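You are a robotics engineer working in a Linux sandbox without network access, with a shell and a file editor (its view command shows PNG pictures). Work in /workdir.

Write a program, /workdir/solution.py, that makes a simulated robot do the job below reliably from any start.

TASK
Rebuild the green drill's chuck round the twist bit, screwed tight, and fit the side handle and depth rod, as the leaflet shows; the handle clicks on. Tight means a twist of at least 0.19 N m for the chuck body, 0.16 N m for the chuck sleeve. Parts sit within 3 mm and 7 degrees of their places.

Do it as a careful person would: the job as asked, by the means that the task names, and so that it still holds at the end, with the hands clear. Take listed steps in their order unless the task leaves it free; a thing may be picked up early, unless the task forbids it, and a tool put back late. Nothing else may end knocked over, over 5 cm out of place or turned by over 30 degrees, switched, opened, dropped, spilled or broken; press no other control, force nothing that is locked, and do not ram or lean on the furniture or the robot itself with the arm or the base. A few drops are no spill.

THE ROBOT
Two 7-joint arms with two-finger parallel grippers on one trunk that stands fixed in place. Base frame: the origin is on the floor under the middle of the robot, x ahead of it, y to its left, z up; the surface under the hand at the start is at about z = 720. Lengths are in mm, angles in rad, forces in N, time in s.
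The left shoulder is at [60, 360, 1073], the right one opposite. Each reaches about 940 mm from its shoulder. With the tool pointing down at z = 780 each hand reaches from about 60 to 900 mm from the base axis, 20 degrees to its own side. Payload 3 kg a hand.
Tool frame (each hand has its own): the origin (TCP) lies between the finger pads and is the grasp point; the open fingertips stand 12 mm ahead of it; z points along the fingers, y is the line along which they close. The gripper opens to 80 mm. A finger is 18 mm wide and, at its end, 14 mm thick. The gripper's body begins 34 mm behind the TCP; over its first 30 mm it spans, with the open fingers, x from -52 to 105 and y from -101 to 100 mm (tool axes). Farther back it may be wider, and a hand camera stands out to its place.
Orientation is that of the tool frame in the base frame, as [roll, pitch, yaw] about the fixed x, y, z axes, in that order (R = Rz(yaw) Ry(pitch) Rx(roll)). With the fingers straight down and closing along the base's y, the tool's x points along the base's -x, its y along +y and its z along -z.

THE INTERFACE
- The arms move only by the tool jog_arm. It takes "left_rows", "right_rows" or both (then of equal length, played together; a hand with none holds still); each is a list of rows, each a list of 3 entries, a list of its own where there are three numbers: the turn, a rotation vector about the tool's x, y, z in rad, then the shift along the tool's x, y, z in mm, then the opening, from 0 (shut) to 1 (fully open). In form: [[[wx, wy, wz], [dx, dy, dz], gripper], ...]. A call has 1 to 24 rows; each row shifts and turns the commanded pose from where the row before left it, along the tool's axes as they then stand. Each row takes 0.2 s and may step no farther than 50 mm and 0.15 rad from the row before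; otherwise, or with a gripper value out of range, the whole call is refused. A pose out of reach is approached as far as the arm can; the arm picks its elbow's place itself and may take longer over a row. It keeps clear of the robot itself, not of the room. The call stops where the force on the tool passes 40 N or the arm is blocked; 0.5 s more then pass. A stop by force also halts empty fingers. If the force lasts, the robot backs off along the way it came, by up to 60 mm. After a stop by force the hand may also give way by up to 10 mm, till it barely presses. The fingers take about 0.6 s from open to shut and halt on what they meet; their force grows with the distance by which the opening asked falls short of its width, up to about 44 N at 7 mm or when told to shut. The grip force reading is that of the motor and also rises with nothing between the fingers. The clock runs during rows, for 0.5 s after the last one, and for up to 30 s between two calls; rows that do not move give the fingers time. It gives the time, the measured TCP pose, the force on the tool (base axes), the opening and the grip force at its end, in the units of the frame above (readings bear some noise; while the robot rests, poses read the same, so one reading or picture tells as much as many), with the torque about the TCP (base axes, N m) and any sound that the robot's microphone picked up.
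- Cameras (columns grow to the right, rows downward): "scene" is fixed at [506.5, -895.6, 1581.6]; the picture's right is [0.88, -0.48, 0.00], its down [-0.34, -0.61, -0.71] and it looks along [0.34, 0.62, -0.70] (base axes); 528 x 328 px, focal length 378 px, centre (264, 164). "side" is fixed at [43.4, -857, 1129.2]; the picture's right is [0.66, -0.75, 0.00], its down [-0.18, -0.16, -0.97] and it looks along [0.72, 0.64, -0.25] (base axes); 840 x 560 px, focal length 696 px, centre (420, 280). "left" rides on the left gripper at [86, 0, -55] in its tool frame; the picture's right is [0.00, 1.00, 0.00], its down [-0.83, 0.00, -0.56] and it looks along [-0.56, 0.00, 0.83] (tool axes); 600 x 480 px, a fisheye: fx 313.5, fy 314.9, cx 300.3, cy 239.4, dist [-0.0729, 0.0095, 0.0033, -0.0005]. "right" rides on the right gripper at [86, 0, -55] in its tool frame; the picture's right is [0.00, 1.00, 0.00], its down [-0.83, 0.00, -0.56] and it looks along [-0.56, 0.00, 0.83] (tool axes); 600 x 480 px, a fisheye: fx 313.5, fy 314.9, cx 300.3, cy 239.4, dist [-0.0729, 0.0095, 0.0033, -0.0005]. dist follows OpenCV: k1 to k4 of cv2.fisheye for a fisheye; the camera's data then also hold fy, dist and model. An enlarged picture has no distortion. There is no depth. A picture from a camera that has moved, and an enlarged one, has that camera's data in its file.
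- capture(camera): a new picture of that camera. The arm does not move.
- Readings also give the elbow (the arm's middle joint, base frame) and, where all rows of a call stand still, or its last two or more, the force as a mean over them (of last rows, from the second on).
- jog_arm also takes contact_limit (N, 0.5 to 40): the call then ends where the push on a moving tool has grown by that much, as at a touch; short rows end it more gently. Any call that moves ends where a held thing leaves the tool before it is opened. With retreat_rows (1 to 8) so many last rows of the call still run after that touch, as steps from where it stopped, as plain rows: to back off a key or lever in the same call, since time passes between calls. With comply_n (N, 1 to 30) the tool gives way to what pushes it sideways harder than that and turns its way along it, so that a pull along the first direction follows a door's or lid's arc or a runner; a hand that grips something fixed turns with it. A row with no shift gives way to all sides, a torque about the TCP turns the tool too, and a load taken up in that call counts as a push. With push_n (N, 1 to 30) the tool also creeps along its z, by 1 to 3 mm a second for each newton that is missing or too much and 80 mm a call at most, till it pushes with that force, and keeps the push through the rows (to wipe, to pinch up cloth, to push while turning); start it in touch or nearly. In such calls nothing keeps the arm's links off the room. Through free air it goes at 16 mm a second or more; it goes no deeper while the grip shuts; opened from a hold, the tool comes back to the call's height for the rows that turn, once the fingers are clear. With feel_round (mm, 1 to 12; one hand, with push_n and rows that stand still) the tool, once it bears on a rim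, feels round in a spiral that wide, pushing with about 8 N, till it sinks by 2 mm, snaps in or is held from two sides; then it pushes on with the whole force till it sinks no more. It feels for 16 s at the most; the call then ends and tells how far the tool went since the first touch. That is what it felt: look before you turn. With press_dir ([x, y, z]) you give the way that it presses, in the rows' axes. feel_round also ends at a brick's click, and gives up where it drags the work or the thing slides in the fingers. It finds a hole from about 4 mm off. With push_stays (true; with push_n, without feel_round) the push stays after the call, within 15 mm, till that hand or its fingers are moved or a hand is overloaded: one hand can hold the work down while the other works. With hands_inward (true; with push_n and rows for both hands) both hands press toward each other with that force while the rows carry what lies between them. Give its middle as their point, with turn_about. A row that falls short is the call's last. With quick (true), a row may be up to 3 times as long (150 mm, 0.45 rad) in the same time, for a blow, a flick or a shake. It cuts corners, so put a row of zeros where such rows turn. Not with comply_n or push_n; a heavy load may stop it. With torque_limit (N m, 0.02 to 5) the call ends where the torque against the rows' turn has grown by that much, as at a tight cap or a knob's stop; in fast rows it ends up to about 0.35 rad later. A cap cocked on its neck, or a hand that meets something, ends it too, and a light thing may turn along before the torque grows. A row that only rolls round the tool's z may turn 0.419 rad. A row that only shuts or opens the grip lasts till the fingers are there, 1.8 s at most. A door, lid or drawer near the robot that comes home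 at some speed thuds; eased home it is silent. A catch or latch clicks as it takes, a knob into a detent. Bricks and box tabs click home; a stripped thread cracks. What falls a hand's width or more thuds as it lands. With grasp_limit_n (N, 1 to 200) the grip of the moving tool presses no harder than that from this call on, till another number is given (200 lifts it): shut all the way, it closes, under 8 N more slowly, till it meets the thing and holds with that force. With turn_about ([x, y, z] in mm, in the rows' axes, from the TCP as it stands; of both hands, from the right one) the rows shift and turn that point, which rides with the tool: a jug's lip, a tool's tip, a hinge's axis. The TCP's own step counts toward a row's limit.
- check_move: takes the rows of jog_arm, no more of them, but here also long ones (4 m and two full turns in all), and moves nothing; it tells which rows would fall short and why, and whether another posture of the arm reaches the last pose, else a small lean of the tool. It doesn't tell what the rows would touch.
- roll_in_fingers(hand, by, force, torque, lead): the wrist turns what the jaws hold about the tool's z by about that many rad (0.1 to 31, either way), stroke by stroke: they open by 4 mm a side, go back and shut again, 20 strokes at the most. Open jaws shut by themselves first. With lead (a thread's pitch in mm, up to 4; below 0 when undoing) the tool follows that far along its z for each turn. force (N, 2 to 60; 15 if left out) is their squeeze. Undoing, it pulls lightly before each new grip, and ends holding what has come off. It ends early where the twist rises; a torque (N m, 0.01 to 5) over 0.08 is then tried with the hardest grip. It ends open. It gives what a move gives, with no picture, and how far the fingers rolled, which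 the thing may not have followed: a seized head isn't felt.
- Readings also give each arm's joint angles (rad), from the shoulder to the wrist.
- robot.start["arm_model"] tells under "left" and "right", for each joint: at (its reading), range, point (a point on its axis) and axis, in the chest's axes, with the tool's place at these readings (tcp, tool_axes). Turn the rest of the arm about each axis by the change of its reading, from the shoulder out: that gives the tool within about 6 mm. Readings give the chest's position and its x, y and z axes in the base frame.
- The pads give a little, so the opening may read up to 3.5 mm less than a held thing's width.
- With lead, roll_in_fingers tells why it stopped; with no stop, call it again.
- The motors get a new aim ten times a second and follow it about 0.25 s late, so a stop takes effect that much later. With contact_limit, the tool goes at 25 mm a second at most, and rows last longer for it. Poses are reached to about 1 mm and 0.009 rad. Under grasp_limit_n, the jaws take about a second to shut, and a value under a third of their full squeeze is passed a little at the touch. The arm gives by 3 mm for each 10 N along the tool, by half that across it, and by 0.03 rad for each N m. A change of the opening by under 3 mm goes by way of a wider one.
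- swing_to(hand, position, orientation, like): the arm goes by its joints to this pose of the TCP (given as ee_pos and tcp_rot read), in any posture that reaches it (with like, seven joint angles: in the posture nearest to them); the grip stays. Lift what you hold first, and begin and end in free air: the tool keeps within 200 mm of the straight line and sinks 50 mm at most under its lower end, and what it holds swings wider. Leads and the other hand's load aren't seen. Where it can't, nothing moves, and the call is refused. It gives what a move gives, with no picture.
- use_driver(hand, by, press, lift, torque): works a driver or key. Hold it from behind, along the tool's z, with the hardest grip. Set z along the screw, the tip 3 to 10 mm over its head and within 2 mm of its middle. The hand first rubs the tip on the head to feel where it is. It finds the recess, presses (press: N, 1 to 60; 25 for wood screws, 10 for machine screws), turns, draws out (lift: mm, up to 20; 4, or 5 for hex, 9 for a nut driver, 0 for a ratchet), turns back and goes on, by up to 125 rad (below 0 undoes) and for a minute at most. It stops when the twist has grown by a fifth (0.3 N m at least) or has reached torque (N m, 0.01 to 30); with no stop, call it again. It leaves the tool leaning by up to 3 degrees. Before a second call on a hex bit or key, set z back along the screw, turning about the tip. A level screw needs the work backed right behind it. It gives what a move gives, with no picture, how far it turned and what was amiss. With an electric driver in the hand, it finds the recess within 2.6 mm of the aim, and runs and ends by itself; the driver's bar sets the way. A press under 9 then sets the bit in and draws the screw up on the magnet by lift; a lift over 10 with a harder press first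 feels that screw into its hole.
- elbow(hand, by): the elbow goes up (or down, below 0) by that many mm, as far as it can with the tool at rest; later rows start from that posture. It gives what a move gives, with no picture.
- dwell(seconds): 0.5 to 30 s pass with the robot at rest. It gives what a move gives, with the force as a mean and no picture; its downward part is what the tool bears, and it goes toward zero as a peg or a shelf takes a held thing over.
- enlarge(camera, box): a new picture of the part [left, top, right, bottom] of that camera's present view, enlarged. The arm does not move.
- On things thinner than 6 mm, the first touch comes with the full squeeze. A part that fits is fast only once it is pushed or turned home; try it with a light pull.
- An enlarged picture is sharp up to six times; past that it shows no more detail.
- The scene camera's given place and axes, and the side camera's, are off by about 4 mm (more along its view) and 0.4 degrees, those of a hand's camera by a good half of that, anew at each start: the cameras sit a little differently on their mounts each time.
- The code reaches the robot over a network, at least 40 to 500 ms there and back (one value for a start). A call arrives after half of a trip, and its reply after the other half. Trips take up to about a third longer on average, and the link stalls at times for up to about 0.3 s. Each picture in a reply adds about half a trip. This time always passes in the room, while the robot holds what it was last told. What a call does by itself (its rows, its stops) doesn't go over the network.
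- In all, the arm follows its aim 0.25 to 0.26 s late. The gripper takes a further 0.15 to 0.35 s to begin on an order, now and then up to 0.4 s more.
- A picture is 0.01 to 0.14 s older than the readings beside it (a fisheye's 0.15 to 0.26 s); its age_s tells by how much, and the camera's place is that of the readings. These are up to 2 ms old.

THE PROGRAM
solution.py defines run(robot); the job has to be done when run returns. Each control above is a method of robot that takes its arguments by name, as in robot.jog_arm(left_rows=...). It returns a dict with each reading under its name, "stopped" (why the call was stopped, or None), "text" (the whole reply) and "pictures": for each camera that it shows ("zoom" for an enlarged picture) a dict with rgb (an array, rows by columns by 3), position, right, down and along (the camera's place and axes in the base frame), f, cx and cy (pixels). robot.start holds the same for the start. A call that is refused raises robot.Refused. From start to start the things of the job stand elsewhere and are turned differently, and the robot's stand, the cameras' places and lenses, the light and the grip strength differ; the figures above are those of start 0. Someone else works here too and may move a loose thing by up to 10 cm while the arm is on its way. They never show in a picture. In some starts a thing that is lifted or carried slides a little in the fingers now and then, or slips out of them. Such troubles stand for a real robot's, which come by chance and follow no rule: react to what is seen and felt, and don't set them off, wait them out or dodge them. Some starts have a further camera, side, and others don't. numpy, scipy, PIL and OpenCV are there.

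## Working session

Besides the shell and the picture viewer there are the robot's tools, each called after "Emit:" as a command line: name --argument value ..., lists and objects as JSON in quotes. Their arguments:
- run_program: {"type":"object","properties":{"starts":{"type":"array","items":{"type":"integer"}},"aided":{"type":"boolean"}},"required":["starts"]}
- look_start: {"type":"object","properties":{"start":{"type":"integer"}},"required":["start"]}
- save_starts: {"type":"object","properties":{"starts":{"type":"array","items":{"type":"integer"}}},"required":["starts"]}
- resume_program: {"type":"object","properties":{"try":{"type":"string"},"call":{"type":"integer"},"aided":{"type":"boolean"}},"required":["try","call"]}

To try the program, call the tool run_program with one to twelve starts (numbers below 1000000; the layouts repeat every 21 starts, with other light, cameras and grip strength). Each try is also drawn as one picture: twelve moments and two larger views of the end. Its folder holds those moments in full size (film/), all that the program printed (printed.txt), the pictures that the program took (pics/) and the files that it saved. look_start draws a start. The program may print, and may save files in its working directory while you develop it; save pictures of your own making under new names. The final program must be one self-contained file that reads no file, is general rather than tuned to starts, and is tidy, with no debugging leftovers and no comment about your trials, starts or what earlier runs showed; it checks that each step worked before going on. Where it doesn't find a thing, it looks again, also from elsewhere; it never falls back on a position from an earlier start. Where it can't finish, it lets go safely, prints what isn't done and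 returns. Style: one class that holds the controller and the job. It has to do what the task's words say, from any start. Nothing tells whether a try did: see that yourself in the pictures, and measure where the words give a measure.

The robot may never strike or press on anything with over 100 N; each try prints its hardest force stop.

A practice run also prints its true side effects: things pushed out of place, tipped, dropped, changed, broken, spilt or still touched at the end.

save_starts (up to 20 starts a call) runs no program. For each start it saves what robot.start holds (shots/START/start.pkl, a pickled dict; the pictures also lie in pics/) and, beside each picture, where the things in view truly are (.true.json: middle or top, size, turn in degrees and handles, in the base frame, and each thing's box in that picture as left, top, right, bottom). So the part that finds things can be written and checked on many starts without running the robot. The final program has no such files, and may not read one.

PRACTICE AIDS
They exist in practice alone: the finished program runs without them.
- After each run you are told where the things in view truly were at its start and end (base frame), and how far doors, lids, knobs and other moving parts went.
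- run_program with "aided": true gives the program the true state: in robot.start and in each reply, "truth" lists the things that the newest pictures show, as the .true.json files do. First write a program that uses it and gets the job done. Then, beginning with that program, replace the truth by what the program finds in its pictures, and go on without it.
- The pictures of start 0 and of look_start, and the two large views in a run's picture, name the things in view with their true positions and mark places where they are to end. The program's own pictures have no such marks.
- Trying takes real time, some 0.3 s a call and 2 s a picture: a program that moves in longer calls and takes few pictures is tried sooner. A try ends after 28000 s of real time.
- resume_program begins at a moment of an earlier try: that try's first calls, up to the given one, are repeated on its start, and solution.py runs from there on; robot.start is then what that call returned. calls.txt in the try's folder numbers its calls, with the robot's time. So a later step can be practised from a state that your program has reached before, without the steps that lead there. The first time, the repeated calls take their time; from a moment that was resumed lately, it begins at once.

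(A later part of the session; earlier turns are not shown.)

```bash
cd /workdir && cmp runs/045_start211/solution.py solution.py && echo same_as_045; sed -n 420,860p solution.py
```

```text
same_as_045
    return [shifted(starts[i], shifts[merit[i].argmax()]) for i in np.argsort(-merit.max(1))]


def search(*arguments):
    return matches(*arguments)[0]


def yawed(form, T, degrees):
    """The pose T turned about the upright through the shape's middle by each of the angles."""
    return [turned(T, apply(T, form.middle), a * DEG * UP) for a in degrees]


def search_level(views, form, T, grain, span, yaws=(0,)):
    """Searches round the pose T in its level plane."""
    return search(views, form, yawed(form, T, yaws), grain, (span, 0, 0), (0, span, 0))


def refit_hold(views, part, T, hold):
    """The hold of a part in the tool at T as the views show it; it may have slid and swung between the pads.

    A jaw is seen edge on, which does not show a swing."""
    down = T[:3, 1] * T[2, 1] - UP
    down /= np.linalg.norm(down)
    pads = pose(apply(T, (0, 0, PAD)), np.c_[np.cross(T[:3, 1], down), T[:3, 1], down])
    grain, thin, swings = max(0.5, part.form.step / 2), part.thin, part.form is not JAW
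    notch = 3 * grain / np.linalg.norm(apply(hold, part.skin), axis=1).max()
    spread = (0.5 * swings, 0.4, 3, 0.03, 0.02 if thin else 0.04 * swings, 0.03)
    views = [view for view in views if not thin or np.linalg.norm((inv(T @ hold) @ view.camera)[:2, 3]) > 30]
    best, slid = (0.45, T @ hold), range(-8, 21, 4)
    stages = (([0], 0, 0.9), (slid, 6 * DEG, 0.7), (slid, 24 * DEG, 0))[int(thin):] if swings else [(slid, 0, 0)]
    for slides, turn, enough in stages:
        turns = notch * np.arange(-round(turn / notch), round(turn / notch) + 1)
        for by in slides:
            starts = [shifted(turned(T @ hold, pads[:3, 3], a * T[:3, 1]), by * down) for a in turns]
            P = search(views, part.form, starts, grain, (spread[0] + thin + 3 * turn) * pads[:3, 0], 1.8 * down)
            P, share = fit(views, part.form, P, spread, pads, slack=0.2 * thin)
            best = max(best, (share - 0.003 * abs(by) - turn / 4, P), key=lambda entry: entry[0])
        if best[0] > enough:
            break
    return inv(T) @ best[1]


# ---------------------------------------------------------------- finding things on the table

CELL = 2.0
CHART = np.stack(np.meshgrid(np.arange(500, 1000, CELL), np.arange(-680, 540, CELL), [0.0], indexing='ij'), -1)[:, :, 0]


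def chart(view, z, bulk=()):
    """A wide view redrawn on the heights z, as the colour's departure from the wood's; nan where hidden."""
    free = np.zeros(view.log.shape[:2], np.uint8)
    cv2.circle(free, tuple(int(c) for c in view.centre), int(0.98 * view.f[0]), 1, -1)
    free[int(0.85 * len(free)):] = 0
    for solid in (*view.hiders, *bulk):
        cv2.fillConvexPoly(free, cv2.convexHull(project(view, solid).astype(np.int32)), 0)
    uv = (project(view, CHART + np.multiply.outer(z, UP)) - 0.5).astype(np.float32)
    colour = cv2.remap(view.log, uv, None, cv2.INTER_LINEAR)
    colour[cv2.remap(free, uv, None, cv2.INTER_NEAREST) == 0] = np.nan
    return colour - np.nanmedian(colour[20:170], (0, 1))


def strongest(views, z, tint, size):
    """The place on the level z that is most strongly tinted over about size mm."""
    level = sum(np.clip(np.nan_to_num(chart(view, z) @ tint), 0, 0.5) for view in views)
    level = cv2.GaussianBlur(level, (0, 0), size / CELL)
    return CHART[np.unravel_index(level.argmax(), level.shape)] + z * UP


def unlike_wood(colour, shade=0.0):
    """How surely a colour, given as its departure from the wood's, is that of steel or black plastic."""
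    grey = colour[..., 2] - colour[..., 0]
    return np.clip(np.maximum((grey - 0.05) / 0.1, (3 * grey - colour.mean(-1) - shade - 0.25) / 0.4), 0, 1)


def patches(view, form, starts, bulk, ground):
    """Poses in which a part would cover a dark or grey patch of a wide view, with their scores.

    ground: for each cell of the chart, how far over the table a part would lie there; nan where it can't."""
    found, charts = [], {}
    for T in starts:
        middle = apply(T, form.middle)
        z = round(middle[2])
        if z not in charts:
            colour = chart(view, z + np.nan_to_num(ground), bulk)
            colour[np.isnan(ground)] = np.nan
            shade = cv2.medianBlur(np.clip(128 - 100 * np.nan_to_num(colour.mean(2)), 0, 255).astype(np.uint8), 61)
            charts[z] = np.nan_to_num(unlike_wood(colour, (shade - 128.0) / 100), nan=0.2).astype(np.float32)
        half = int(np.linalg.norm(np.ptp(form.points, axis=0)) / 2 / CELL) + 10
        stamp = np.zeros((2 * half + 1,) * 2, np.uint8)
        for solid in form.solids:
            corners = np.round((apply(T, solid) - middle)[:, 1::-1] / CELL + half).astype(np.int32)
            cv2.fillConvexPoly(stamp, cv2.convexHull(corners), 1)
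        away = cv2.distanceTransform(1 - stamp, cv2.DIST_L2, 3) * CELL
        border = (away > 3 + 0.15 * (z - TABLE)) & (away < 12 + 0.3 * (z - TABLE))
        score = cv2.filter2D(charts[z], -1, stamp / stamp.sum() - border / border.sum()) * ~np.isnan(ground)
        for i, k in np.argwhere((score > 0.25) & (score == cv2.dilate(score, np.ones((15, 15))))):
            found.append((score[i, k], shifted(T, CHART[i, k] - middle * (1, 1, 0) + ground[i, k] * UP)))
    return found


def colours(views, X):
    """The departure from each view's usual colour at the points X."""
    found = []
    for view in views:
        uv = np.float32(project(view, X)[None] - 0.5)
        colour = cv2.remap(view.log, uv, None, cv2.INTER_LINEAR, borderMode=cv2.BORDER_REPLICATE)[0]
        found.append(colour - np.median(view.log[::8, ::8], (0, 1)))
    return np.array(found)


def flicker(views, P, z):
    """How much the brightness ripples along the bit at the pose P, from the height z on."""
    axis, ripples = apply(P, np.outer(np.arange(z, z + 28, 0.5), UP)), []
    for view, by in product(views, (-1.2, 0, 1.2)):
        across = np.cross(view.camera[:3, 3] - P[:3, 3], P[:3, 2])
        shade = colours([view], axis + by * across / np.linalg.norm(across))[0].mean(1)
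        ripples.append(abs((shade[24:] + shade[:-24]) / 2 - shade[12:-12]))
    return np.median(ripples)


def recognise(views, part, guess, propped):
    """The pose in which near views show a part that lies about like the guess, or None.

    It lies in one of its ways to rest or, if propped, with an end on something."""
    form = CREASED_JAW if part.form is JAW else part.form
    ground, tilt = apply(guess, form.points)[:, 2].min(), 0.15 * propped
    rests = [resting(form, rest[2, :3] + slope * rest[0, :3])
             for rest in part.rests for slope in ((-0.36, -0.18, 0.18, 0.36) if propped else [0])]
    for notches, grain, span, swerve in ((1, 2, 16, 0.26), (1 / 3, 0.6, 2.4, 0.085))[:2 - propped]:
        place = (*apply(guess, form.middle)[:2], ground - TABLE)
        starts = [P for rest in rests for P in yawed(form, shifted(rest, place), headings(part, rest, notches))
                  if not part.long or abs(np.cross(P[:3, form.long_axis], guess[:3, form.long_axis])[2]) < swerve]
        found = matches(views, form, starts, grain, (span, 0, 0), (0, span, 0))
        guess = found[0]
    spread, reaches = (2, 2, 0.3 + 20 * tilt, tilt, tilt, 0.1), (5, 3.5, 2) * propped + (1.2, 0.8, 0.5, 0.3, 0.3)
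    P, share = best_fit(views, form, found[:1 + 3 * propped], spread, reaches)
    P = P if propped else raised(P, (guess - P)[2, 3])
    if share < (0.62 if form is HANDLE else 0.45 + tilt if part.long else 0.5):
        return None
    if form is ROD:
        return P if (colours(views, apply(P, np.outer((33, 36, 39), UP))) @ (1, -1, 0)).mean() > 0.3 else None
    if ground < TABLE + 2 * RACK_HEIGHT and unlike_wood(colours(views, apply(P, part.skin))).mean() < 0.5:
        return None
    if form is BIT:
        foot, tip = flicker(views, P, 4), flicker(views, P, 60)
        return None if max(foot, tip) < FLUTED else P @ pose((0, 0, BIT.size), (np.pi, 0, 0)) if foot > tip else P
    return P


def nested(views, part, nest):
    """The pose in which near views show a part that has dropped into a nest or sits cocked on its rim, or None."""
    high = min(nest.depth, 24) / 2
    tilts = product(range(-24, 25, 12), range(-24, 25, 12), [0])
    tilts = product([0], (0, -9, -18, -27), range(-18, 19, 6)) if part.form is HANDLE else tilts
    straight = nest.hidden, high, 1.0, [(0, 0, 0)], 0.55
    cocked = (5, nest.hidden - 4, 3.0, tilts, 0.7) if nest.hidden else (0, high, 4.0, tilts, 0.55)
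    for hidden, rise, play, turns, least in [straight, cocked][not nest.hidden:]:
        form, starts = sunk(part.form, hidden), [nest.pose @ pose(rise * UP, DEG * np.array(turn)) for turn in turns]
        spread = (play, play, 2, 0.03 * play, 0.03 * play, 0.1 * (not part.round))
        spans = np.diag((play, play, min(high + 1, 4 * hidden or np.inf)))
        found = matches(views, form, starts, min(play / 2, form.step), *spans)
        P, share = best_fit(views, form, found[:3], spread, np.geomspace(1.2 * play, 0.4, 6))
        if share > least:
            return P
    return None


# ---------------------------------------------------------------- reach and room

def postures(model, chest, hand, poses):
    """For each tool pose: how far the joints stay from their ends (-1: out of reach), and their places."""
    poses = np.array(poses)
    lo, hi = np.array(model['range']).T + [[0.06], [-0.06]]
    lo[3], lo[2], hi[2] = 0.47, -0.7, 0.7
    out = poses[:, :2, 3] - model['point'][0][:2]
    q = np.tile([0, 0.7, 0, 1.5, 0, 0.5, 0], (len(poses), 1))
    q[:, 0] = SIDE[hand] * np.arctan2(out[:, 1], out[:, 0])
    q[:, 6] = q[:, 0] - SIDE[hand] * wrist_yaw(hand, poses)
    for _ in range(30):
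        q = np.clip(q, lo, hi)
        R, p, axes, points = np.tile(np.eye(3), (len(q), 1, 1)), np.tile(chest, (len(q), 1)), [], []
        for i, (axis, point) in enumerate(zip(np.array(model['axis']), np.array(model['point']))):
            axes.append(R @ axis)
            points.append(R @ point + p)
            R = R @ Rot.from_rotvec(np.outer(q[:, i] - model['at'][i], axis)).as_matrix()
            p = points[-1] - R @ point
        tcp, axes, points = R @ model['tcp'] + p, np.stack(axes, 1), np.stack(points, 1)
        turn = poses[:, :3, :3] @ np.array(model['tool_axes']) @ R.transpose(0, 2, 1)
        miss = np.c_[(poses[:, :3, 3] - tcp) / 300, Rot.from_matrix(turn).as_rotvec()][..., None]
        reached = np.linalg.norm(miss[..., 0], axis=1) < 0.004
        if reached.all():
            break
        J = np.concatenate([np.cross(axes, tcp[:, None] - points) / 300, axes], 2)
        pull = (J @ miss)[..., 0]
        J = J * ~((q <= lo) & (pull < 0) | (q >= hi) & (pull > 0))[..., None]
        step = (J @ np.linalg.solve(J.transpose(0, 2, 1) @ J + 1e-3 * np.eye(6), miss))[..., 0]
        q = q + step / np.maximum(1, abs(step).max(1, keepdims=True) / 0.3)
    spare = np.maximum(np.minimum(q - lo, hi - q)[:, [3, 5, 6]].min(1), 0)
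    return np.where(reached, spare, -1.0), points


def skin(solids, step):
    """Points on the surface of convex solids, about step apart."""
    found = []
    for solid in solids:
        for a, b, c in solid[ConvexHull(solid).simplices]:
            n = int(np.linalg.norm([b - a, c - a], axis=1).max() / step) + 2
            s, t = np.array(np.triu_indices(n + 1)) / n
            found.append(a + np.outer(s, b - a) + np.outer(1 - t, c - a))
    X = np.vstack(found)
    return X[np.unique(np.round(X / step), axis=0, return_index=True)[1]]


def distance(T, boxes, points):
    """The least distance, up to 25 mm, from boxes that ride at T to the points; below 0 if one is inside."""
    X = apply(inv(T), points)
    X = X[((X > boxes.min((0, 1)) - 25) & (X < boxes.max((0, 1)) + 25)).all(1), None]
    beyond = np.maximum(boxes[:, 0] - X, X - boxes[:, 1])
    return np.sqrt((np.maximum(beyond, 0) ** 2).sum(2).min(initial=625)) or beyond.max(2).min()


def lowest(T, boxes):
    """The height of the lowest corner of boxes that ride at T."""
    return T[2, 3] + (boxes * T[2, :3]).min(1).sum(1).min()


def room(T, boxes, points):
    """The room that boxes have at T among the points and over the table, which they may come nearer to."""
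    return min(max(0, distance(T, boxes, points)), LEAST_ROOM + (lowest(T, boxes) - TABLE) / 2.5)


def cheapest_route(nodes, length, cost):
    """The cheapest chain from the first node to the second. A leg is costed only once it looks worth it."""
    weight = np.array([[length(a, b) for b in nodes] for a in nodes])
    costed = set()
    while True:
        total, before = shortest_path(weight, indices=1, return_predecessors=True)
        if np.isinf(total[0]):
            return None
        chain = [0]
        while chain[-1] != 1:
            chain.append(before[chain[-1]])
        legs = set(zip(chain, chain[1:])) - costed
        if not legs:
            return [nodes[i] for i in chain[1:]]
        for i, k in legs:
            weight[i, k] = weight[k, i] = weight[i, k] + cost(nodes[i], nodes[k])
            costed |= {(i, k), (k, i)}


# ---------------------------------------------------------------- the parts

def grips(point, width, leans=(0,), yaws=(0, 180), back=PAD, final=False, rest=pose()):
    """Ways to grip a part from above when it lies as in rest. With a final one it can be put in its place."""
    return [Record(pose=inv(rest) @ tool_at(apply(rest, point), yaw * DEG, lean * DEG, back), width=width, final=final,
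                   rough=False, cost=0) for yaw in yaws for lean in leans]


def resting(form, up):
    """The pose of a part on the table: its direction up upward, its length along x, its middle over the origin."""
    T = pose(turn=swing(np.array(up) / np.linalg.norm(up), UP))
    T = upright(yaw=-np.arctan2(*T[1::-1, form.long_axis].round(6))) @ T
    return shifted(T, (*-apply(T, form.middle)[:2], TABLE - apply(T, form.points)[:, 2].min()))


def headings(part, P, notches=1.0):
    """The angles in degrees, so many notches apart, by which a part at the pose P can be turned to look different."""
    return [0] if part.round and abs(P[2, 2]) > 0.9 else np.arange(0, 360, notches * part.notch)


def tips_at(p, yaw, lean):
    """A tool pose with the fingertips' lowest edge just over the point p."""
    T = tool_at((0, 0, 0), yaw * DEG, lean * DEG)
    return shifted(T, p + 0.3 * UP - apply(T, (8.5 * np.sign(lean), 0, 12.3)))


def low_grips(rest, point, width, final=False):
    """Less firm grips on a thin part that lies in the pose rest: the fingertips reach the table beside the point."""
    poses = [inv(rest) @ tips_at((*apply(rest, point)[:2], TABLE), yaw, lean)
             for yaw in (0, 180) for lean in (-52, -30, 0, 30)]
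    return [Record(pose=T, width=width, final=final and T[2, 2] < -0.7, rough=False, cost=1) for T in poses]


def by_pads_only(choice, points):
    """The grips with which only the pads touch a part."""
    return [grip for grip in choice if distance(grip.pose, hand_boxes(grip.width)[2:], points) > 2]


def rough_grips(part):
    """Grips from all sides on a part as it lies. It may turn between the fingers as they shut."""
    X, found = apply(part.pose, part.skin), []
    foot = X[:, 2].min() + 1.2 * (X[:, 2].min() > TABLE + 2 * RACK_HEIGHT)
    along = np.eye(3)[part.form.long_axis] * part.form.size
    for share, yaw, lean in product((0, -0.3, 0.3), range(0, 360, 20), (-50, -25, 0, 30)):
        point = apply(part.pose, part.form.middle + share * along)
        T = max(tips_at((*point[:2], foot), yaw, lean), tool_at(point, yaw * DEG, lean * DEG), key=lambda T: T[2, 3])
        between = apply(inv(T), X)
        width = 2 * abs(between[abs(between[:, 0]) < 14, 1]).max()
        if width < 66 and not (share and part.round and not part.long):
            found.append(Record(pose=inv(part.pose) @ T, width=width, final=False, rough=True, cost=width / 50))
    return by_pads_only(found, part.skin)


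def new_part(name, form, choice, rests, stands=()):
    """rests: how it may come to lie; stands: how else it can be set down.

    A part's pose is None while it is held or lost; depth is how far it must rise to come out of a hole."""
    points, is_round, is_long = skin(form.solids, 4), form is not HANDLE and form is not JAW, form.size > 60
    return Record(name=name, form=form, skin=points, boxes=np.array([(s.min(0), s.max(0)) for s in form.solids]),
                  grips=by_pads_only(choice, points), rests=rests, stands=[*rests, *stands], round=is_round, long=is_long,
                  thin=is_long and is_round, notch=6 if is_long else 24,
                  spins=[upright(yaw=a * DEG) for a in range(0, 360, 10 if is_round else 360)],
                  pose=None, depth=0.0, hole=None, seat=None, last_seen=None, lost_at=[])


def new_parts():
    """The handle, the chuck body, the three jaws, the bit, the sleeve and the rod."""
    handle_rests = [resting(HANDLE, up) for up in (UP, (0, 0.26, -1), (0, -0.26, -1))]
    handle = grips((0, 0, 12.5), 57.5, yaws=(180, 160, 200), final=True)
    handle += grips((0, 0, 13), 57.5, (-25, 25), final=True) + grips((0, 0, 12.5), 57.5, yaws=(130, 230, 50, -50))
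    handle += grips((-62, 0, 16), 30, (-29, 0, 19)) + grips((-118, 0, 16), 30, (-45, 0, 30))
    for rest in handle_rests[1:]:
        handle += grips((-75, 0, 15), 30, (-28, 0, 18), rest=rest)
    body_rests = [resting(BODY, up) for up in (UP, (1, 0, -0.175), -UP)]
    body = grips((0, 0, 23.5), 30.5, (0, 48), [0], final=True)
    body += grips((0, 0, 23.5), 30.5, (-45, -25, 25, -100, 100, -70, 70), [0])
    body += grips((0, 0, 5), 38.8, (130, 180, -130), [0])
    sleeve_rests = [resting(SLEEVE, up) for up in (UP, (1, 0, 0), -UP)]
    sleeve = grips((0, 0, 15), 42.5, [-52], [0], 6, True) + grips((0, 0, 16), 42.5, [38], [0], 6)
    sleeve += grips((0, 0, 14), 42.5, (-30, 0, 30, -90, 90, 130, 180, -130), [0])
    jaw_rests = [resting(JAW, up) for up in (UP, (0, 1, 0), (0, -1, 0), (-1, 0, 0), (1, 0, 0.135))]
    jaw = grips((3, 0, 21.5), 6, final=True) + grips((4.5, 0, 22.5), 6, (-15, -8, 8, 15), final=True)
    jaw += grips((-1.5, 0, 22), 9.8, (-12, 0, 12), (90, 270), rest=pose(turn=(0, JAW_TILT, 0)))
    for rest, width in zip(jaw_rests[1:], (9.8, 9.8, 6, 6)):
        jaw += low_grips(rest, (-0.9, 0, 16.5), width)
    bit_rest, rod_rest = resting(BIT, (1, 0, 0)), resting(ROD, (1, 0, -0.055))
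    bit = grips((0, 0, 72), 6, (35, 42, 50), [0], final=True) + low_grips(bit_rest, (0, 0, 66), 6, final=True)
    rod = grips((0, 0, 114), 6, (38, 45), [0], 6, True) + low_grips(rod_rest, (0, 0, 106), 6, final=True)
    return [new_part('side handle', HANDLE, handle, handle_rests, [resting(HANDLE, (1, 0, 0))]),
            new_part('chuck body', BODY, body, body_rests),
            *[new_part('chuck jaw', JAW, jaw, jaw_rests) for _ in range(3)],
            new_part('twist bit', BIT, bit, [bit_rest]), new_part('chuck sleeve', SLEEVE, sleeve, sleeve_rests),
            new_part('depth rod', ROD, rod, [rod_rest])]


# ---------------------------------------------------------------- the robot at work

MOUNT = pose((85.5, 0, -55), [[0, -0.8268, -0.5624], [1, 0, 0], [0, -0.5624, 0.8268]])
WRIST = (0, 0, -207)
HAND_SKIN = skin([block(*box) for box in hand_boxes(10)], 14)
OTHER = {'right': 'left', 'left': 'right'}
HOME = {hand: tool_at((480, -420 * side, 1030)) for hand, side in SIDE.items()}
LOOKOUTS = [('right', tool_at((540, -330, 1060))), ('left', tool_at((540, 220, 1060))),
            ('right', tool_at((830, -290, 1020), 95 * DEG)), ('right', tool_at((580, -100, 1040))),
            ('left', tool_at((760, 190, 1020), -70 * DEG)), ('right', tool_at((660, -480, 1000))),
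            ('left', tool_at((600, 330, 1000)))]
DETOURS = [(0, 0, 45), (0, 0, 130), (0, 0, 240), (-60, 0, 0), (-150, 0, 0),
           (-70, 0, 70), (-150, 0, 130), (-150, 0, 270)]


class Job:
    """Drives both arms through the job. A step that goes wrong raises RuntimeError and is tried again."""

    def __init__(self, robot):
        self.robot = robot
        self.state = dict(robot.start)
        self.at_rest = False
        self.opening = dict.fromkeys(SIDE, 80.0)
        self.mount = dict.fromkeys(SIDE, MOUNT)
        self.parts = new_parts()
        self.handle, self.body, *self.jaws, self.bit, self.sleeve, self.rod = self.parts
        self.held = self.drill = self.rack = None
        self.heard = ''
        self.bulk, self.fixtures = [], np.zeros((1, 3))
        self.troubles, self.chance = [], np.random.default_rng(0)

    # ------------------------------------------------------------ moving

    def call(self, control, **arguments):
        """Calls a control and keeps its readings; notices when the held part is lost."""
        reply = getattr(self.robot, control)(**arguments)
        self.state.update(reply)
        self.heard += reply.get('heard') or ''
        self.at_rest = control in ('dwell', 'capture', 'enlarge')
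        held = self.held
        if held and ('left the tool' in (reply.get('stopped') or '') or self.width(held.hand) < 2.5):
            self.lose(held.part, self.tool(held.hand) @ held.hold, 'slipped out of the fingers')
        return reply

    def lose(self, part, P, how):
        """Notes that a part is no longer at the pose P, and ends the step."""
        part.last_seen, part.pose, part.depth = apply(P, part.form.middle), None, 0
        part.lost_at.append(part.last_seen)
        self.held = None
        raise RuntimeError(f'the {part.name} {how}')

    def tool(self, hand):
        return pose(self.state[hand + '_ee_pos'], Rot.from_euler('xyz', self.state[hand + '_tcp_rot']).as_matrix())

    def width(self, hand):
        return self.state[hand + '_width']

    def jog(self, hand, steps, **options):
        """Moves by steps in the tool's own frame. Returns why it stopped, if a stop was asked for."""
        rows = [[Rot.from_matrix(D[:3, :3]).as_rotvec().tolist(), D[:3, 3].tolist(), self.opening[hand] / 80]
                for D in steps]
        for i in range(0, len(rows), 24):
            stopped = self.call('jog_arm', **{hand + '_rows': rows[i:i + 24]}, **options)['stopped']
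            if stopped and not options:
                raise RuntimeError(f'the {hand} hand met something')
            if stopped:
                return stopped
        return None

    def play(self, hand, poses, **options):
        return self.jog(hand, [inv(A) @ B for A, B in zip([self.tool(hand), *poses], poses)], **options)

    def go(self, hand, goal, step=10.0, **options):
        return self.play(hand, line(hand, self.tool(hand), goal, step, 0.06), **options)

    def lift(self, hand, by):
        self.go(hand, self.within_reach(hand, raised(self.tool(hand), by)), 8)

    def settle(self, hand, goal, within=0.6):
        """Goes to a near pose, and corrects what the joints' friction leaves over at the held part's foot."""
        foot = self.held.hold[:3, 3] if self.held else np.zeros(3)
        for _ in range(5):
            T = self.tool(hand)
            off = apply(T, foot) - apply(goal, foot)
            near = np.linalg.norm(off) < 2.5 and gap(T, goal)[1] < 0.6 * DEG
            if near and np.linalg.norm(off[:2]) < within:
                break
            if self.go(hand, shifted(T, -0.6 * off) if near else goal, 5, contact_limit=8):
                break

    def grip(self, hand, width, squeeze=200):
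        self.opening[hand] = min(width, 80.0)
        self.jog(hand, [pose()], grasp_limit_n=squeeze)
        return self.width(hand)

    def press(self, hand, force, **options):
```

```bash
cd /workdir && sed -n 860,1290p solution.py
```

```text
    def press(self, hand, force, **options):
        self.jog(hand, [pose()] * 4, push_n=force, press_dir=(-self.tool(hand)[2, :3]).tolist(), **options)

    def obstacles(self, but=None):
        """Points on all things but one part. What that part lies on is drawn lower, as the fingers may reach it."""
        standing = [part for part in self.parts if part.pose is not None and part is not but]
        X = np.vstack([self.fixtures, *[apply(part.pose, part.skin) for part in standing]])
        if but and but.pose is not None:
            X[abs(X[:, 2] + 1 - apply(but.pose, but.skin)[:, 2].min()) < 1.5, 2] -= LEAST_ROOM
        return X

    def surroundings(self, hand):
        """Points on all that a hand may meet: the things, the other hand, its load and its forearm."""
        other = OTHER[hand]
        T = self.tool(other)
        forearm = np.linspace(apply(T, WRIST), self.state[other + '_elbow'], 20)
        forearm = [forearm + by for by in 55 * np.vstack([np.eye(3), -np.eye(3)])]
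        load = [apply(T @ self.held.hold, self.held.part.skin)] if self.held and self.held.hand == other else []
        return np.vstack([self.obstacles(), apply(T, HAND_SKIN), *load, *forearm])

    def whim(self):
        """A random cost that grows with the troubles of this step, so that a fresh try goes another way."""
        return min(len(self.troubles), 3) * self.chance.random()

    def ground(self, X):
        """How far over the table a thing would lie at the points X: more on the two boards, nan past the edge."""
        height = np.where(apply(inv(self.drill), X)[..., 1] > TABLE_EDGE, 0, np.nan)
        for P, board in ((self.drill, PLATE), (self.rack, RACK_BULK)):
            at = apply(inv(P), X)[..., :2]
            height[((at > board[0, :2]) & (at < board[-1, :2])).all(-1)] = np.ptp(board[:, 2])
        return height

    def off_lane(self, P, part):
        """The shift that brings a part at the pose P over the open strip of the table."""
        return (LANE - apply(inv(self.drill) @ P, part.form.middle)[1]) * self.drill[:3, 1]

    def shoulder(self, hand):
        return np.array(self.robot.start['arm_model'][hand]['point'][0])

    def postures(self, hand, poses):
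        return postures(self.robot.start['arm_model'][hand], self.state['chest position'], hand, poses)

    def reachable(self, hand, poses):
        """The tool poses, each leaned away from the shoulder if the arm would not reach it otherwise."""
        out = (np.array(poses)[:, :3, 3] - self.shoulder(hand)) * (1, 1, 0)
        axes = np.cross(out, UP) / np.linalg.norm(out, axis=1, keepdims=True)
        leaned = np.array([[turned(T, T[:3, 3], a * DEG * axis) for a in (0, 3, 6, 10, 15)]
                           for T, axis in zip(poses, axes)])
        good = self.postures(hand, np.vstack(leaned))[0].reshape(len(poses), -1) > 0.1
        return list(leaned[np.arange(len(poses)), good.argmax(1)])

    def within_reach(self, hand, T):
        return self.reachable(hand, [T])[0]

    def clearance(self, hand, poses, width, points, laden=True):
        """The room round the arm and its load at each tool pose (-1: out of reach), and the joints' spare."""
        spare, joints = self.postures(hand, poses)
        rooms, boxes, tree = np.full(len(poses), -1.0), hand_boxes(width), cKDTree(points[::3])
        for i in np.flatnonzero(spare >= 0):
            arm = np.vstack([np.linspace(joints[i, 4], end, 6) for end in (apply(poses[i], WRIST), joints[i, 3])])
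            round_arm = max(0, tree.query(arm, distance_upper_bound=90)[0].min() - 62)
            rooms[i] = min(room(poses[i], boxes, points), round_arm)
            if laden and self.held and self.held.hand == hand:
                rooms[i] = min(rooms[i], room(poses[i] @ self.held.hold, self.held.part.boxes, points))
        return rooms, spare

    def travel(self, hand, goal, alone=True):
        """Goes to a pose by a route that keeps clear of everything; the other hand makes way first.

        A part is carried over the open table rather than over other things."""
        if alone:
            self.park(OTHER[hand])
        ends, points = [self.tool(hand), goal], self.surroundings(hand)
        held = self.held if self.held and self.held.hand == hand else None
        width = self.width(hand) if held else self.opening[hand]
        nodes = [shifted(T, by) for T in ends for by in (*DETOURS, -50 * T[:3, 2])]
        if held:
            nodes += [shifted(T, self.off_lane(T @ held.hold, held.part) + by * UP) for T in ends for by in (0, 45)]
        nodes = ends + self.reachable(hand, nodes)
        rooms = self.clearance(hand, nodes, width, points)[0]
        nodes = ends + [T for T, free in zip(nodes[2:], rooms[2:]) if free >= LEAST_ROOM]

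        def length(A, B):
            d = split(hand, B) - split(hand, A)
            plain = 50 + max(np.linalg.norm(d[:3]), 300 * np.linalg.norm(d[3:]))
            if not held:
                return plain
            aside = np.linspace(*[self.off_lane(T @ held.hold, held.part) for T in (A, B)], 9)
            return plain * (1 + 2 * np.clip(np.linalg.norm(aside, axis=1) / 40 - 1, 0, 1).mean())

        def cost(A, B):
            poses = line(hand, A, B, 14, 0.1)
            free = self.clearance(hand, poses, width, points)[0]
            wanted = [min(20, *(r + 0.15 * gap(T, end)[0] for r, end in zip(rooms, ends))) for T in poses]
            if free.min() < min(1, rooms[0]):
                return np.inf
            return 30 * np.maximum(wanted - free - 1, 0).sum()

        route = cheapest_route(nodes, length, cost)
        if route is None:
            raise RuntimeError(f'the {hand} hand has no free way')
        self.play(hand, [T for A, B in zip([ends[0], *route], route) for T in line(hand, A, B, 47, 0.14, eased=True)])
        far, askew = gap(self.tool(hand), goal)
        if far > (10 if alone else 30) or askew > 4 * DEG:
            raise RuntimeError(f'the {hand} hand fell short of its aim')

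    def unwind(self, hand):
        """Swings an arm home into its plain posture; a swing that sags has to end lower."""
        for sag in (0, 70, 140):
            with suppress(self.robot.Refused):
                self.call('swing_to', hand=hand, position=(HOME[hand][:3, 3] - sag * UP).tolist(),
                          orientation=[np.pi, 0, np.pi], like=[0, -0.2, 0, 2.4, 0, 0.9, 0])
                return

    def park(self, hand):
        """Takes a hand home and lets its elbow come back to the middle."""
        if gap(self.tool(hand), HOME[hand])[0] > 15:
            self.travel(hand, HOME[hand], alone=False)
            if abs(self.state[hand + '_joint angles'][2]) > 0.3:
                self.unwind(hand)

    # ------------------------------------------------------------ seeing

    def picture(self, hand, control, **arguments):
        if not self.at_rest:
            self.call('dwell', seconds=0.5)
        T = self.tool(hand)
        picture = self.call(control, camera=hand, **arguments)['pictures']['zoom' if arguments else hand]
        return view_of(picture, T @ self.mount[hand], [apply(T, s) for s in finger_solids(self.width(hand))])

    def zoom(self, hand, X, margin=6.0):
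        """Enlarged views of the points X: one, or one of each end if they spread far."""
        lens = view_of(self.robot.start['pictures'][hand], self.tool(hand) @ self.mount[hand])
        uv = project(lens, X)
        along = uv[:, np.ptp(uv, axis=0).argmax()]
        along = along - along.min()
        groups = [uv] if along.max() < 220 else [uv[along < 0.42 * along.max()], uv[along > 0.58 * along.max()]]
        views = []
        for uv in groups:
            half = np.ptp(uv, axis=0).max() / 2 + margin * lens.f[0] / np.linalg.norm(X.mean(0) - lens.camera[:3, 3])
            half = np.clip(half, 45, 200)
            middle = np.clip((uv.min(0) + uv.max(0)) / 2, half, np.array(lens.log.shape[1::-1]) - half)
            views.append(self.picture(hand, 'enlarge', box=[int(v) for v in (*(middle - half), *(middle + half))]))
        return views

    def calibrate(self, hand):
        """Finds how the hand's camera sits on its mount from the edges of the fingers."""
        for width in (56, 48, 64):
            fingers = [finger_edges(self.grip(hand, width), side) for side in (-1, 1)]
            T, form = self.tool(hand), shape(marks=fingers)
            views = [view for E in fingers for view in self.zoom(hand, apply(T, E[:, :3]))]
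            for view in views:
                view.hiders = []
            guess = search(views, form, [T], 0.7, *(views[0].camera[:3, :3] * (5, 5, 10)).T)
            seen, share = fit(views, form, guess, [4] * 3 + [0.003] * 3, T, (1.5, 1, 0.6, 0.4, 0.3, 0.2, 0.2))
            if share > 0.55:
                self.mount[hand] = inv(seen) @ views[0].camera
                return
            self.go(hand, shifted(T, (-20, 0, 0)))
        raise RuntimeError(f"the {hand} hand's camera does not show its fingers")

    def measure(self, hand, form, P, span, yaws=(0,), height=0.3):
        """The pose of a thing that stands within span of the pose P, and how well it is borne out."""
        X = apply(P, skin(form.solids, 5) if form.solids else form.points)
        views = self.zoom(hand, X[X[:, 2] > P[2, 3] + form.floor], span + 2)
        P = search_level(views, form, P, max(0.45, span / 11), span, yaws)
        return fit(views, form, P, (3, 3, height, 0, 0, 0.1 if len(yaws) > 1 else 0))

    def side_views(self, X, landmark, P):
        """The free hand's views of the held points X, along the line on which the fingers close.

        They are set right by a landmark at the pose P."""
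        hand, T = OTHER[self.held.hand], self.tool(self.held.hand)
        aims = list(product(SIDE[hand] * np.arange(-30, 166, 15) * DEG, (150, 210)))
        poses = [tool_at(apply(upright(X.mean(0), yaw), (-back, 0, 90)), yaw, 25 * DEG) for yaw, back in aims]
        rooms, spare = self.clearance(hand, poses, 80, self.surroundings(hand))
        merit = [abs(upright(yaw=yaw)[:3, 0] @ T[:3, 1]) - back / 600 + 0.1 * self.whim() for yaw, back in aims]
        self.opening[hand] = 80.0
        self.travel(hand, poses[np.argmax(merit + 5 * ((rooms > 20) & (spare > 0.05)))], alone=False)
        views = self.zoom(hand, apply(P, landmark.points))
        seen = search(views, landmark, [P], 0.6, 4 * views[0].camera[:3, 0], 4 * UP)
        seen, share = fit(views, landmark, seen, (3, 0.03, 3, 0, 0, 0), upright(P[:3, 3], yaw_of(views[0].camera)))
        views = self.zoom(hand, X, 20)
        for view in views:
            view.camera = shifted(view.camera, (P - seen)[:3, 3] * (share > 0.5))
            view.hiders += [apply(T, s) for s in finger_solids(self.width(self.held.hand))]
        return views

    def check_hold(self, *landmark):
        """Measures how the held part sits in the fingers; with a landmark, from the side as well."""
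        held = self.held
        T = self.tool(held.hand)
        X = np.vstack([apply(raised(T @ held.hold, by), held.part.skin) for by in (0, -8)])
        views = (self.side_views(X, *landmark) if landmark else []) + self.zoom(held.hand, X, 9)
        held.hold = refit_hold(views, held.part, T, held.hold)

    def sightings(self, view, part, rests):
        """The poses in which a wide view may show a part, the likeliest first and no two at one place."""
        bulk = self.bulk + [apply(p.pose, s) for p in self.parts if p.pose is not None for s in p.form.solids]
        bulk += [apply(self.drill, lathe((7, -203), at=at)) for at in PLATE_SCREWS]
        bulk += [apply(self.rack, lathe((6.5, 0), at=at[:2])) for at in HOLES + RACK_SCREWS]
        starts = [P for rest in rests for P in yawed(part.form, rest, headings(part, rest))]
        found = patches(view, part.form, starts, bulk, self.ground(CHART))
        places = np.array([apply(P, part.form.middle)[:2] for _, P in found]).reshape(-1, 2)
        merit = np.array([score for score, _ in found])
        if part.last_seen is not None:
            merit -= np.minimum(np.linalg.norm(places - part.last_seen[:2], axis=1), 250) / 700
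        while np.isfinite(merit).any():
            best = merit.argmax()
            yield found[best][1]
            merit[np.linalg.norm(places - places[best], axis=1) < 10 + 0.3 * part.form.size] = -np.inf

    def spot(self, hand, part, view):
        """Looks for a part that stands upright in a wide view, which the hand has just taken."""
        for P in islice(self.sightings(view, part, part.rests[:1]), 3):
            P, share = self.measure(hand, part.form, P, 13, [0] if part.round else range(-8, 9, 2))
            if share > 0.6:
                part.pose = P
                return

    def near_views(self, X, margin):
        """Enlarged views of the points X from near, and from two sides if there is room."""
        place, points, options = X.mean(0), self.obstacles(), []
        tree = cKDTree(points[np.linalg.norm(points - place, axis=1) > 22])
        for hand in SIDE:
            aims = list(product(SIDE[hand] * np.arange(-90, 181, 30) * DEG, (0, 60), (65, 130, 220)))
            poses = [tool_at(apply(upright(place, yaw), (-back, 0, up)), yaw) for yaw, back, up in aims]
            poses = self.reachable(hand, poses)
            for (yaw, back, up), T, free, spare in zip(aims, poses, *self.clearance(hand, poses, 80, points)):
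                sight = np.linspace(apply(T @ MOUNT, (0, 0, 0)), place, 30)
                if free > 10 and spare > 0.05 and tree.query(sight)[0].min() > 7:
                    cost = up + back + 30 * abs(yaw) + 0.2 * abs(place[1] + 360 * SIDE[hand]) + 10 / spare
                    options.append(Record(hand=hand, pose=T, yaw=yaw, cost=cost))
        views = []
        for _ in range(min(2, len(options))):
            best = min(options, key=lambda option: option.cost)
            self.opening[best.hand] = 80.0
            self.travel(best.hand, best.pose)
            views += self.zoom(best.hand, X, margin)
            for option in options:
                option.cost += 300 * max(0, 1.2 - abs(wrap(option.yaw - best.yaw))) + 100 * (option.hand != best.hand)
        return views

    def inspect(self, part, P):
        """Looks from near whether a part lies about at the pose P."""
        views = self.near_views(apply(P, part.skin), 20)
        for propped in (False, True)[:1 + part.long]:
            if views and part.pose is None:
                part.pose = recognise(views, part, P, propped)

    def look_into(self, part, nest):
        """Looks whether a part has dropped into its hole in the rack or onto its seat, and how deep."""
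        X = apply(nest.pose, part.skin[part.skin[:, 2] > nest.hidden])
        views = self.near_views(np.vstack([X, X + min(nest.depth, 24) * UP]), 10)
        part.pose = nested(views, part, nest) if views else None
        if part.pose is not None:
            part.depth = max(1.0, nest.depth - (part.pose - nest.pose)[2, 3])
        elif part.form is JAW and nest is part.seat:
            self.inspect(part, raised(self.body.pose, BODY_TOP))

    def look_over(self, part, hand, T, tried):
        """Looks over the table from a lookout, then closely at the likeliest places not yet tried.

        A thin part may also have come to stand on its foot."""
        if self.clearance(hand, [T], 0, self.obstacles())[0][0] < 15:
            return
        self.opening[hand] = 0.0
        self.travel(hand, T)
        view = self.picture(hand, 'capture')
        if part.thin and not tried:
            P = search_level([view], part.form, upright((*part.last_seen[:2], TABLE)), 2, 50)
            P, share = self.measure(hand, part.form, P, 7)
            part.pose = P if share > 0.75 else None
        for P in islice(self.sightings(view, part, part.rests), 2):
            place = apply(P, part.form.middle)
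            if part.pose is None and all(np.linalg.norm(place - other) > 12 for other in tried):
                tried.append(place)
                self.inspect(part, P)

    def locate(self, part):
        """Looks for a part in one place after another, the nearest to where it was last seen first.

        A place where it was lost twice may hold a mere likeness of it, and is passed over for one round."""
        tried = [p for p in part.lost_at if (np.linalg.norm(part.lost_at - p, axis=1) < 8).sum() > 1]
        lookouts, near, far = LOOKOUTS[2:] + LOOKOUTS[:2], [], []
        if part.last_seen is not None:
            x, y, _ = part.last_seen
            lookouts = [('right' if y < 0 else 'left', tool_at((np.clip(x - 100, 500, 620), y, 930))), *LOOKOUTS]
            for nest in filter(None, (part.hole, part.seat)):
                off = np.linalg.norm((apply(nest.pose, part.form.middle) - part.last_seen)[:2])
                (near if off < 30 else far).append(partial(self.look_into, part, nest))
        for look in near + [partial(self.look_over, part, *lookout, tried) for lookout in lookouts] + far:
            look()
            if part.pose is not None:
                return
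        part.lost_at = []
        raise RuntimeError(f'the {part.name} is nowhere to be seen')

    def find_fixtures(self, views):
        """Finds the drill by its green, the rack by the rod's red stop, and the leaflet behind them."""
        near = strongest(views, TABLE + 50, (-1, 1, 0), 25)
        drill = search_level(views, DRILL, upright((*near[:2], TABLE + NOSE_HEIGHT)), 5, 90, range(0, 360, 5))
        drill = search_level(views, DRILL, drill, 2, 12, range(-8, 9))
        drill, drill_share = fit(views, DRILL, drill, (5, 5, 0, 0, 0, 0.1), reaches=(3, 2, 2))
        near = strongest(views[1:], TABLE + RACK_HEIGHT + 7, (1, -1, 0), 4)
        starts = [upright(near - 7 * UP, a * DEG) @ pose((-60, -25, 0)) for a in range(0, 360, 3)]
        rack = search(views[1:], RACK, starts, 2.5, (7, 0, 0), (0, 7, 0))
        rack, rack_share = fit(views[1:], RACK, rack, (3, 3, 0, 0, 0, 0.05), reaches=(3, 2, 2))
        if drill_share < 0.62 or rack_share < 0.65:
            return False
        scene = self.robot.start['pictures']['scene']
        scene = [view_of(scene, pose(scene['position'], np.transpose([scene[k] for k in ('right', 'down', 'along')])))]
        starts = [drill @ upright((200, 170, -NOSE_HEIGHT), a * DEG) for a in range(-24, 25, 4)]
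        leaflet = search(scene, LEAFLET, starts, 9, 350 * drill[:3, 0], 110 * drill[:3, 1])
        leaflet = fit(scene, LEAFLET, leaflet, (10, 10, 3, 0, 0, 0.1), reaches=(20, 12, 12))[0]
        self.drill, self.rack = drill, rack
        self.bulk = [apply(drill, s) for s in DRILL_BULK] + [apply(rack, BURR), apply(leaflet, LEAFLET_BULK)]
        boards = [apply(drill, PLATE) - 3 * UP, apply(rack, RACK_BULK) - 3 * UP]
        self.fixtures = np.vstack([skin(self.bulk[:-1] + boards, 6), skin(self.bulk[-1:], 12) - 12 * leaflet[:3, 1]])
        return True

    def look_closely(self, hand, name, form, P, height):
        """The exact pose of a fixture, from that height over it."""
        self.opening[hand] = 80.0
        for yaw in (0, 60, -45):
            self.travel(hand, self.within_reach(hand, tool_at(P[:3, 3] + height * UP, SIDE[hand] * yaw * DEG)))
            seen, share = self.measure(hand, form, P, 6, (0, -1, 1), height=0.5)
            if share > 0.55:
                return seen
        raise RuntimeError(f'the {name} is not to be seen from near')

    def survey(self):
        """Finds everything on the table."""
        for hand in SIDE:
            self.calibrate(hand)
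        for aside in ((0, 0, 0), (40, 70, -10), (-30, -70, 0)):
            views = []
            for hand, T in LOOKOUTS[:2]:
                self.opening[hand] = 0.0
                self.play(hand, line(hand, self.tool(hand), shifted(T, aside), 47, 0.14, eased=True))
                views.append(self.picture(hand, 'capture'))
            if self.find_fixtures(views):
                break
        else:
            raise RuntimeError('the drill and the rack are not to be seen')
        racked = list(zip([*self.jaws, self.bit, self.rod], HOLES))
        for part, hole in racked:
            part.pose, part.depth = self.rack @ pose(hole), -hole[2]
        for ((hand, _), view), part in product(zip(LOOKOUTS, views), self.parts):
            if part.pose is None:
                self.spot(hand, part, view)
        for part in self.parts:
            if part.pose is None:
                self.locate(part)
        self.rack = self.look_closely('left', 'rack', RACK, self.rack, 115)
        for part, hole in racked:
            part.pose = self.rack @ pose(hole)
            part.hole = Record(pose=part.pose, hidden=part.depth, depth=part.depth)
        self.drill = self.look_closely('right', "drill's spindle", NOSE, self.drill, 50)

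    # ------------------------------------------------------------ taking and carrying

    def ways(self, part, places, margin, rises, choice):
        """The grips out of choice that are within reach and have room on a part at each of the places."""
        points, found = self.obstacles(part), []
        for hand, grip in product(SIDE, choice):
            spins = part.spins[:1] if grip.rough else part.spins
            options = [(i, P @ spin) for (i, P), spin in product(enumerate(places), spins)]
            options = [(i, P) for i, P in options if (P @ grip.pose)[2, 2] < 0.1
                       and abs((P @ grip.pose)[2, 1]) < (0.1 if part.round else 0.35)]
            if options:
                poses = [raised(P @ grip.pose, by) for _, P in options for by in rises]
                checked = self.clearance(hand, poses, grip.width + margin, points, laden=False)
                rooms, spare = np.reshape(checked, (2, len(options), -1)).min(2)
                for (i, P), T, free, slack in zip(options, poses[::len(rises)], rooms, spare):
                    if free >= LEAST_ROOM and slack > 0.02:
                        cost = 3 / free + 0.05 / slack + 0.05 * abs(wrist_yaw(hand, T)) + T[2, 2] + 1
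                        cost += grip.cost + 0.3 * self.whim()
                        found.append(Record(hand=hand, grip=grip, key=(hand, id(grip)), index=i, place=P, cost=cost))
        return found

    def best_end(self, part, way, places, margin, rises):
        """The best of the places to which the hand and the grip of a way can bring a part, or None."""
        ends = [end for end in self.ways(part, places, margin, rises, [way.grip]) if end.hand == way.hand]
        return min(ends, key=lambda end: end.cost, default=None)

    def free_places(self, part, rests):
        """Poses in which a part can be set down in front of the drill, where both hands reach it."""
        tree = cKDTree(self.obstacles(part)[:, :2])
        spots = apply(self.drill, list(product(range(-300, 150, 25), (-130, -155, -180), [0]))) * (1, 1, 0)
        merit = np.minimum(tree.query(spots[:, :2])[0], 0.5 * part.form.size + 90) + [10 * self.whim() for _ in spots]
        spot = spots[np.argmax(merit - 0.2 * abs(spots[:, 1]) - 0.3 * abs(apply(inv(self.drill), spots)[:, 1] - LANE))]
        places = [shifted(P, spot) for rest in rests
                  for P in yawed(part.form, rest, headings(part, rest, 30 / part.notch))]
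        return [P for P in places if tree.query(apply(P, part.skin)[:, :2])[0].min() > 12
                and apply(inv(self.drill) @ P, part.skin)[:, 1].min() > TABLE_EDGE + 15]

    def plan(self, part, goal):
        """The next grip on a part, where it leads, and whether that is the goal or only the table; or None."""
        rises = (0, *self.rises(part))
        picks = self.ways(part, [part.pose], 22, rises, part.grips)
        ends = self.ways(part, [goal], 10, (6, 18), [grip for grip in part.grips if grip.final])
        as_it_lies = resting(part.form, part.pose[2, :3])
        rests = [rest for rest in part.stands if rest[2, 2] > min(0.9, part.pose[2, 2] + 0.5)]
        rests += [as_it_lies] * int(part.pose[2, 2] < 0.9)
        stops = None
        for leg in range(4 if picks else 0):
            best = {way.key: way for way in sorted(ends, key=lambda way: -way.cost)}
            pairs = [(pick, best[pick.key]) for pick in picks if pick.key in best]
            if pairs:
                return *min(pairs, key=lambda pair: pair[0].cost + pair[1].cost), leg == 0
            stops = stops or self.ways(part, self.free_places(part, rests), 22, (0, 45), part.grips)
            onward = {}
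            for way in stops:
                if way.key in best:
                    onward[way.index] = min(onward.get(way.index, np.inf), way.cost + best[way.key].cost)
            ends = [Record(**{**vars(way), 'cost': way.cost + onward[way.index]})
                    for way in stops if way.index in onward]
        places = self.free_places(part, [as_it_lies])
        for pick in sorted(self.ways(part, [part.pose], 14, rises, rough_grips(part)), key=lambda way: way.cost):
            end = self.best_end(part, pick, places, 14, (2, 45))
            if end:
                return pick, end, False
        return None

    def way_out(self, part):
        """The level shift that brings a part, without meeting anything, to a more open place within easier reach."""
        points, X = self.obstacles(part), apply(part.pose, part.skin)[::3, :2]
        tree, least, found = cKDTree(points[:, :2]), min(2, distance(part.pose, part.boxes, points)) - 1.5, {}
        for yaw in np.arange(0, 360, 10) * DEG:
            for length in range(0, 201, 10):
```

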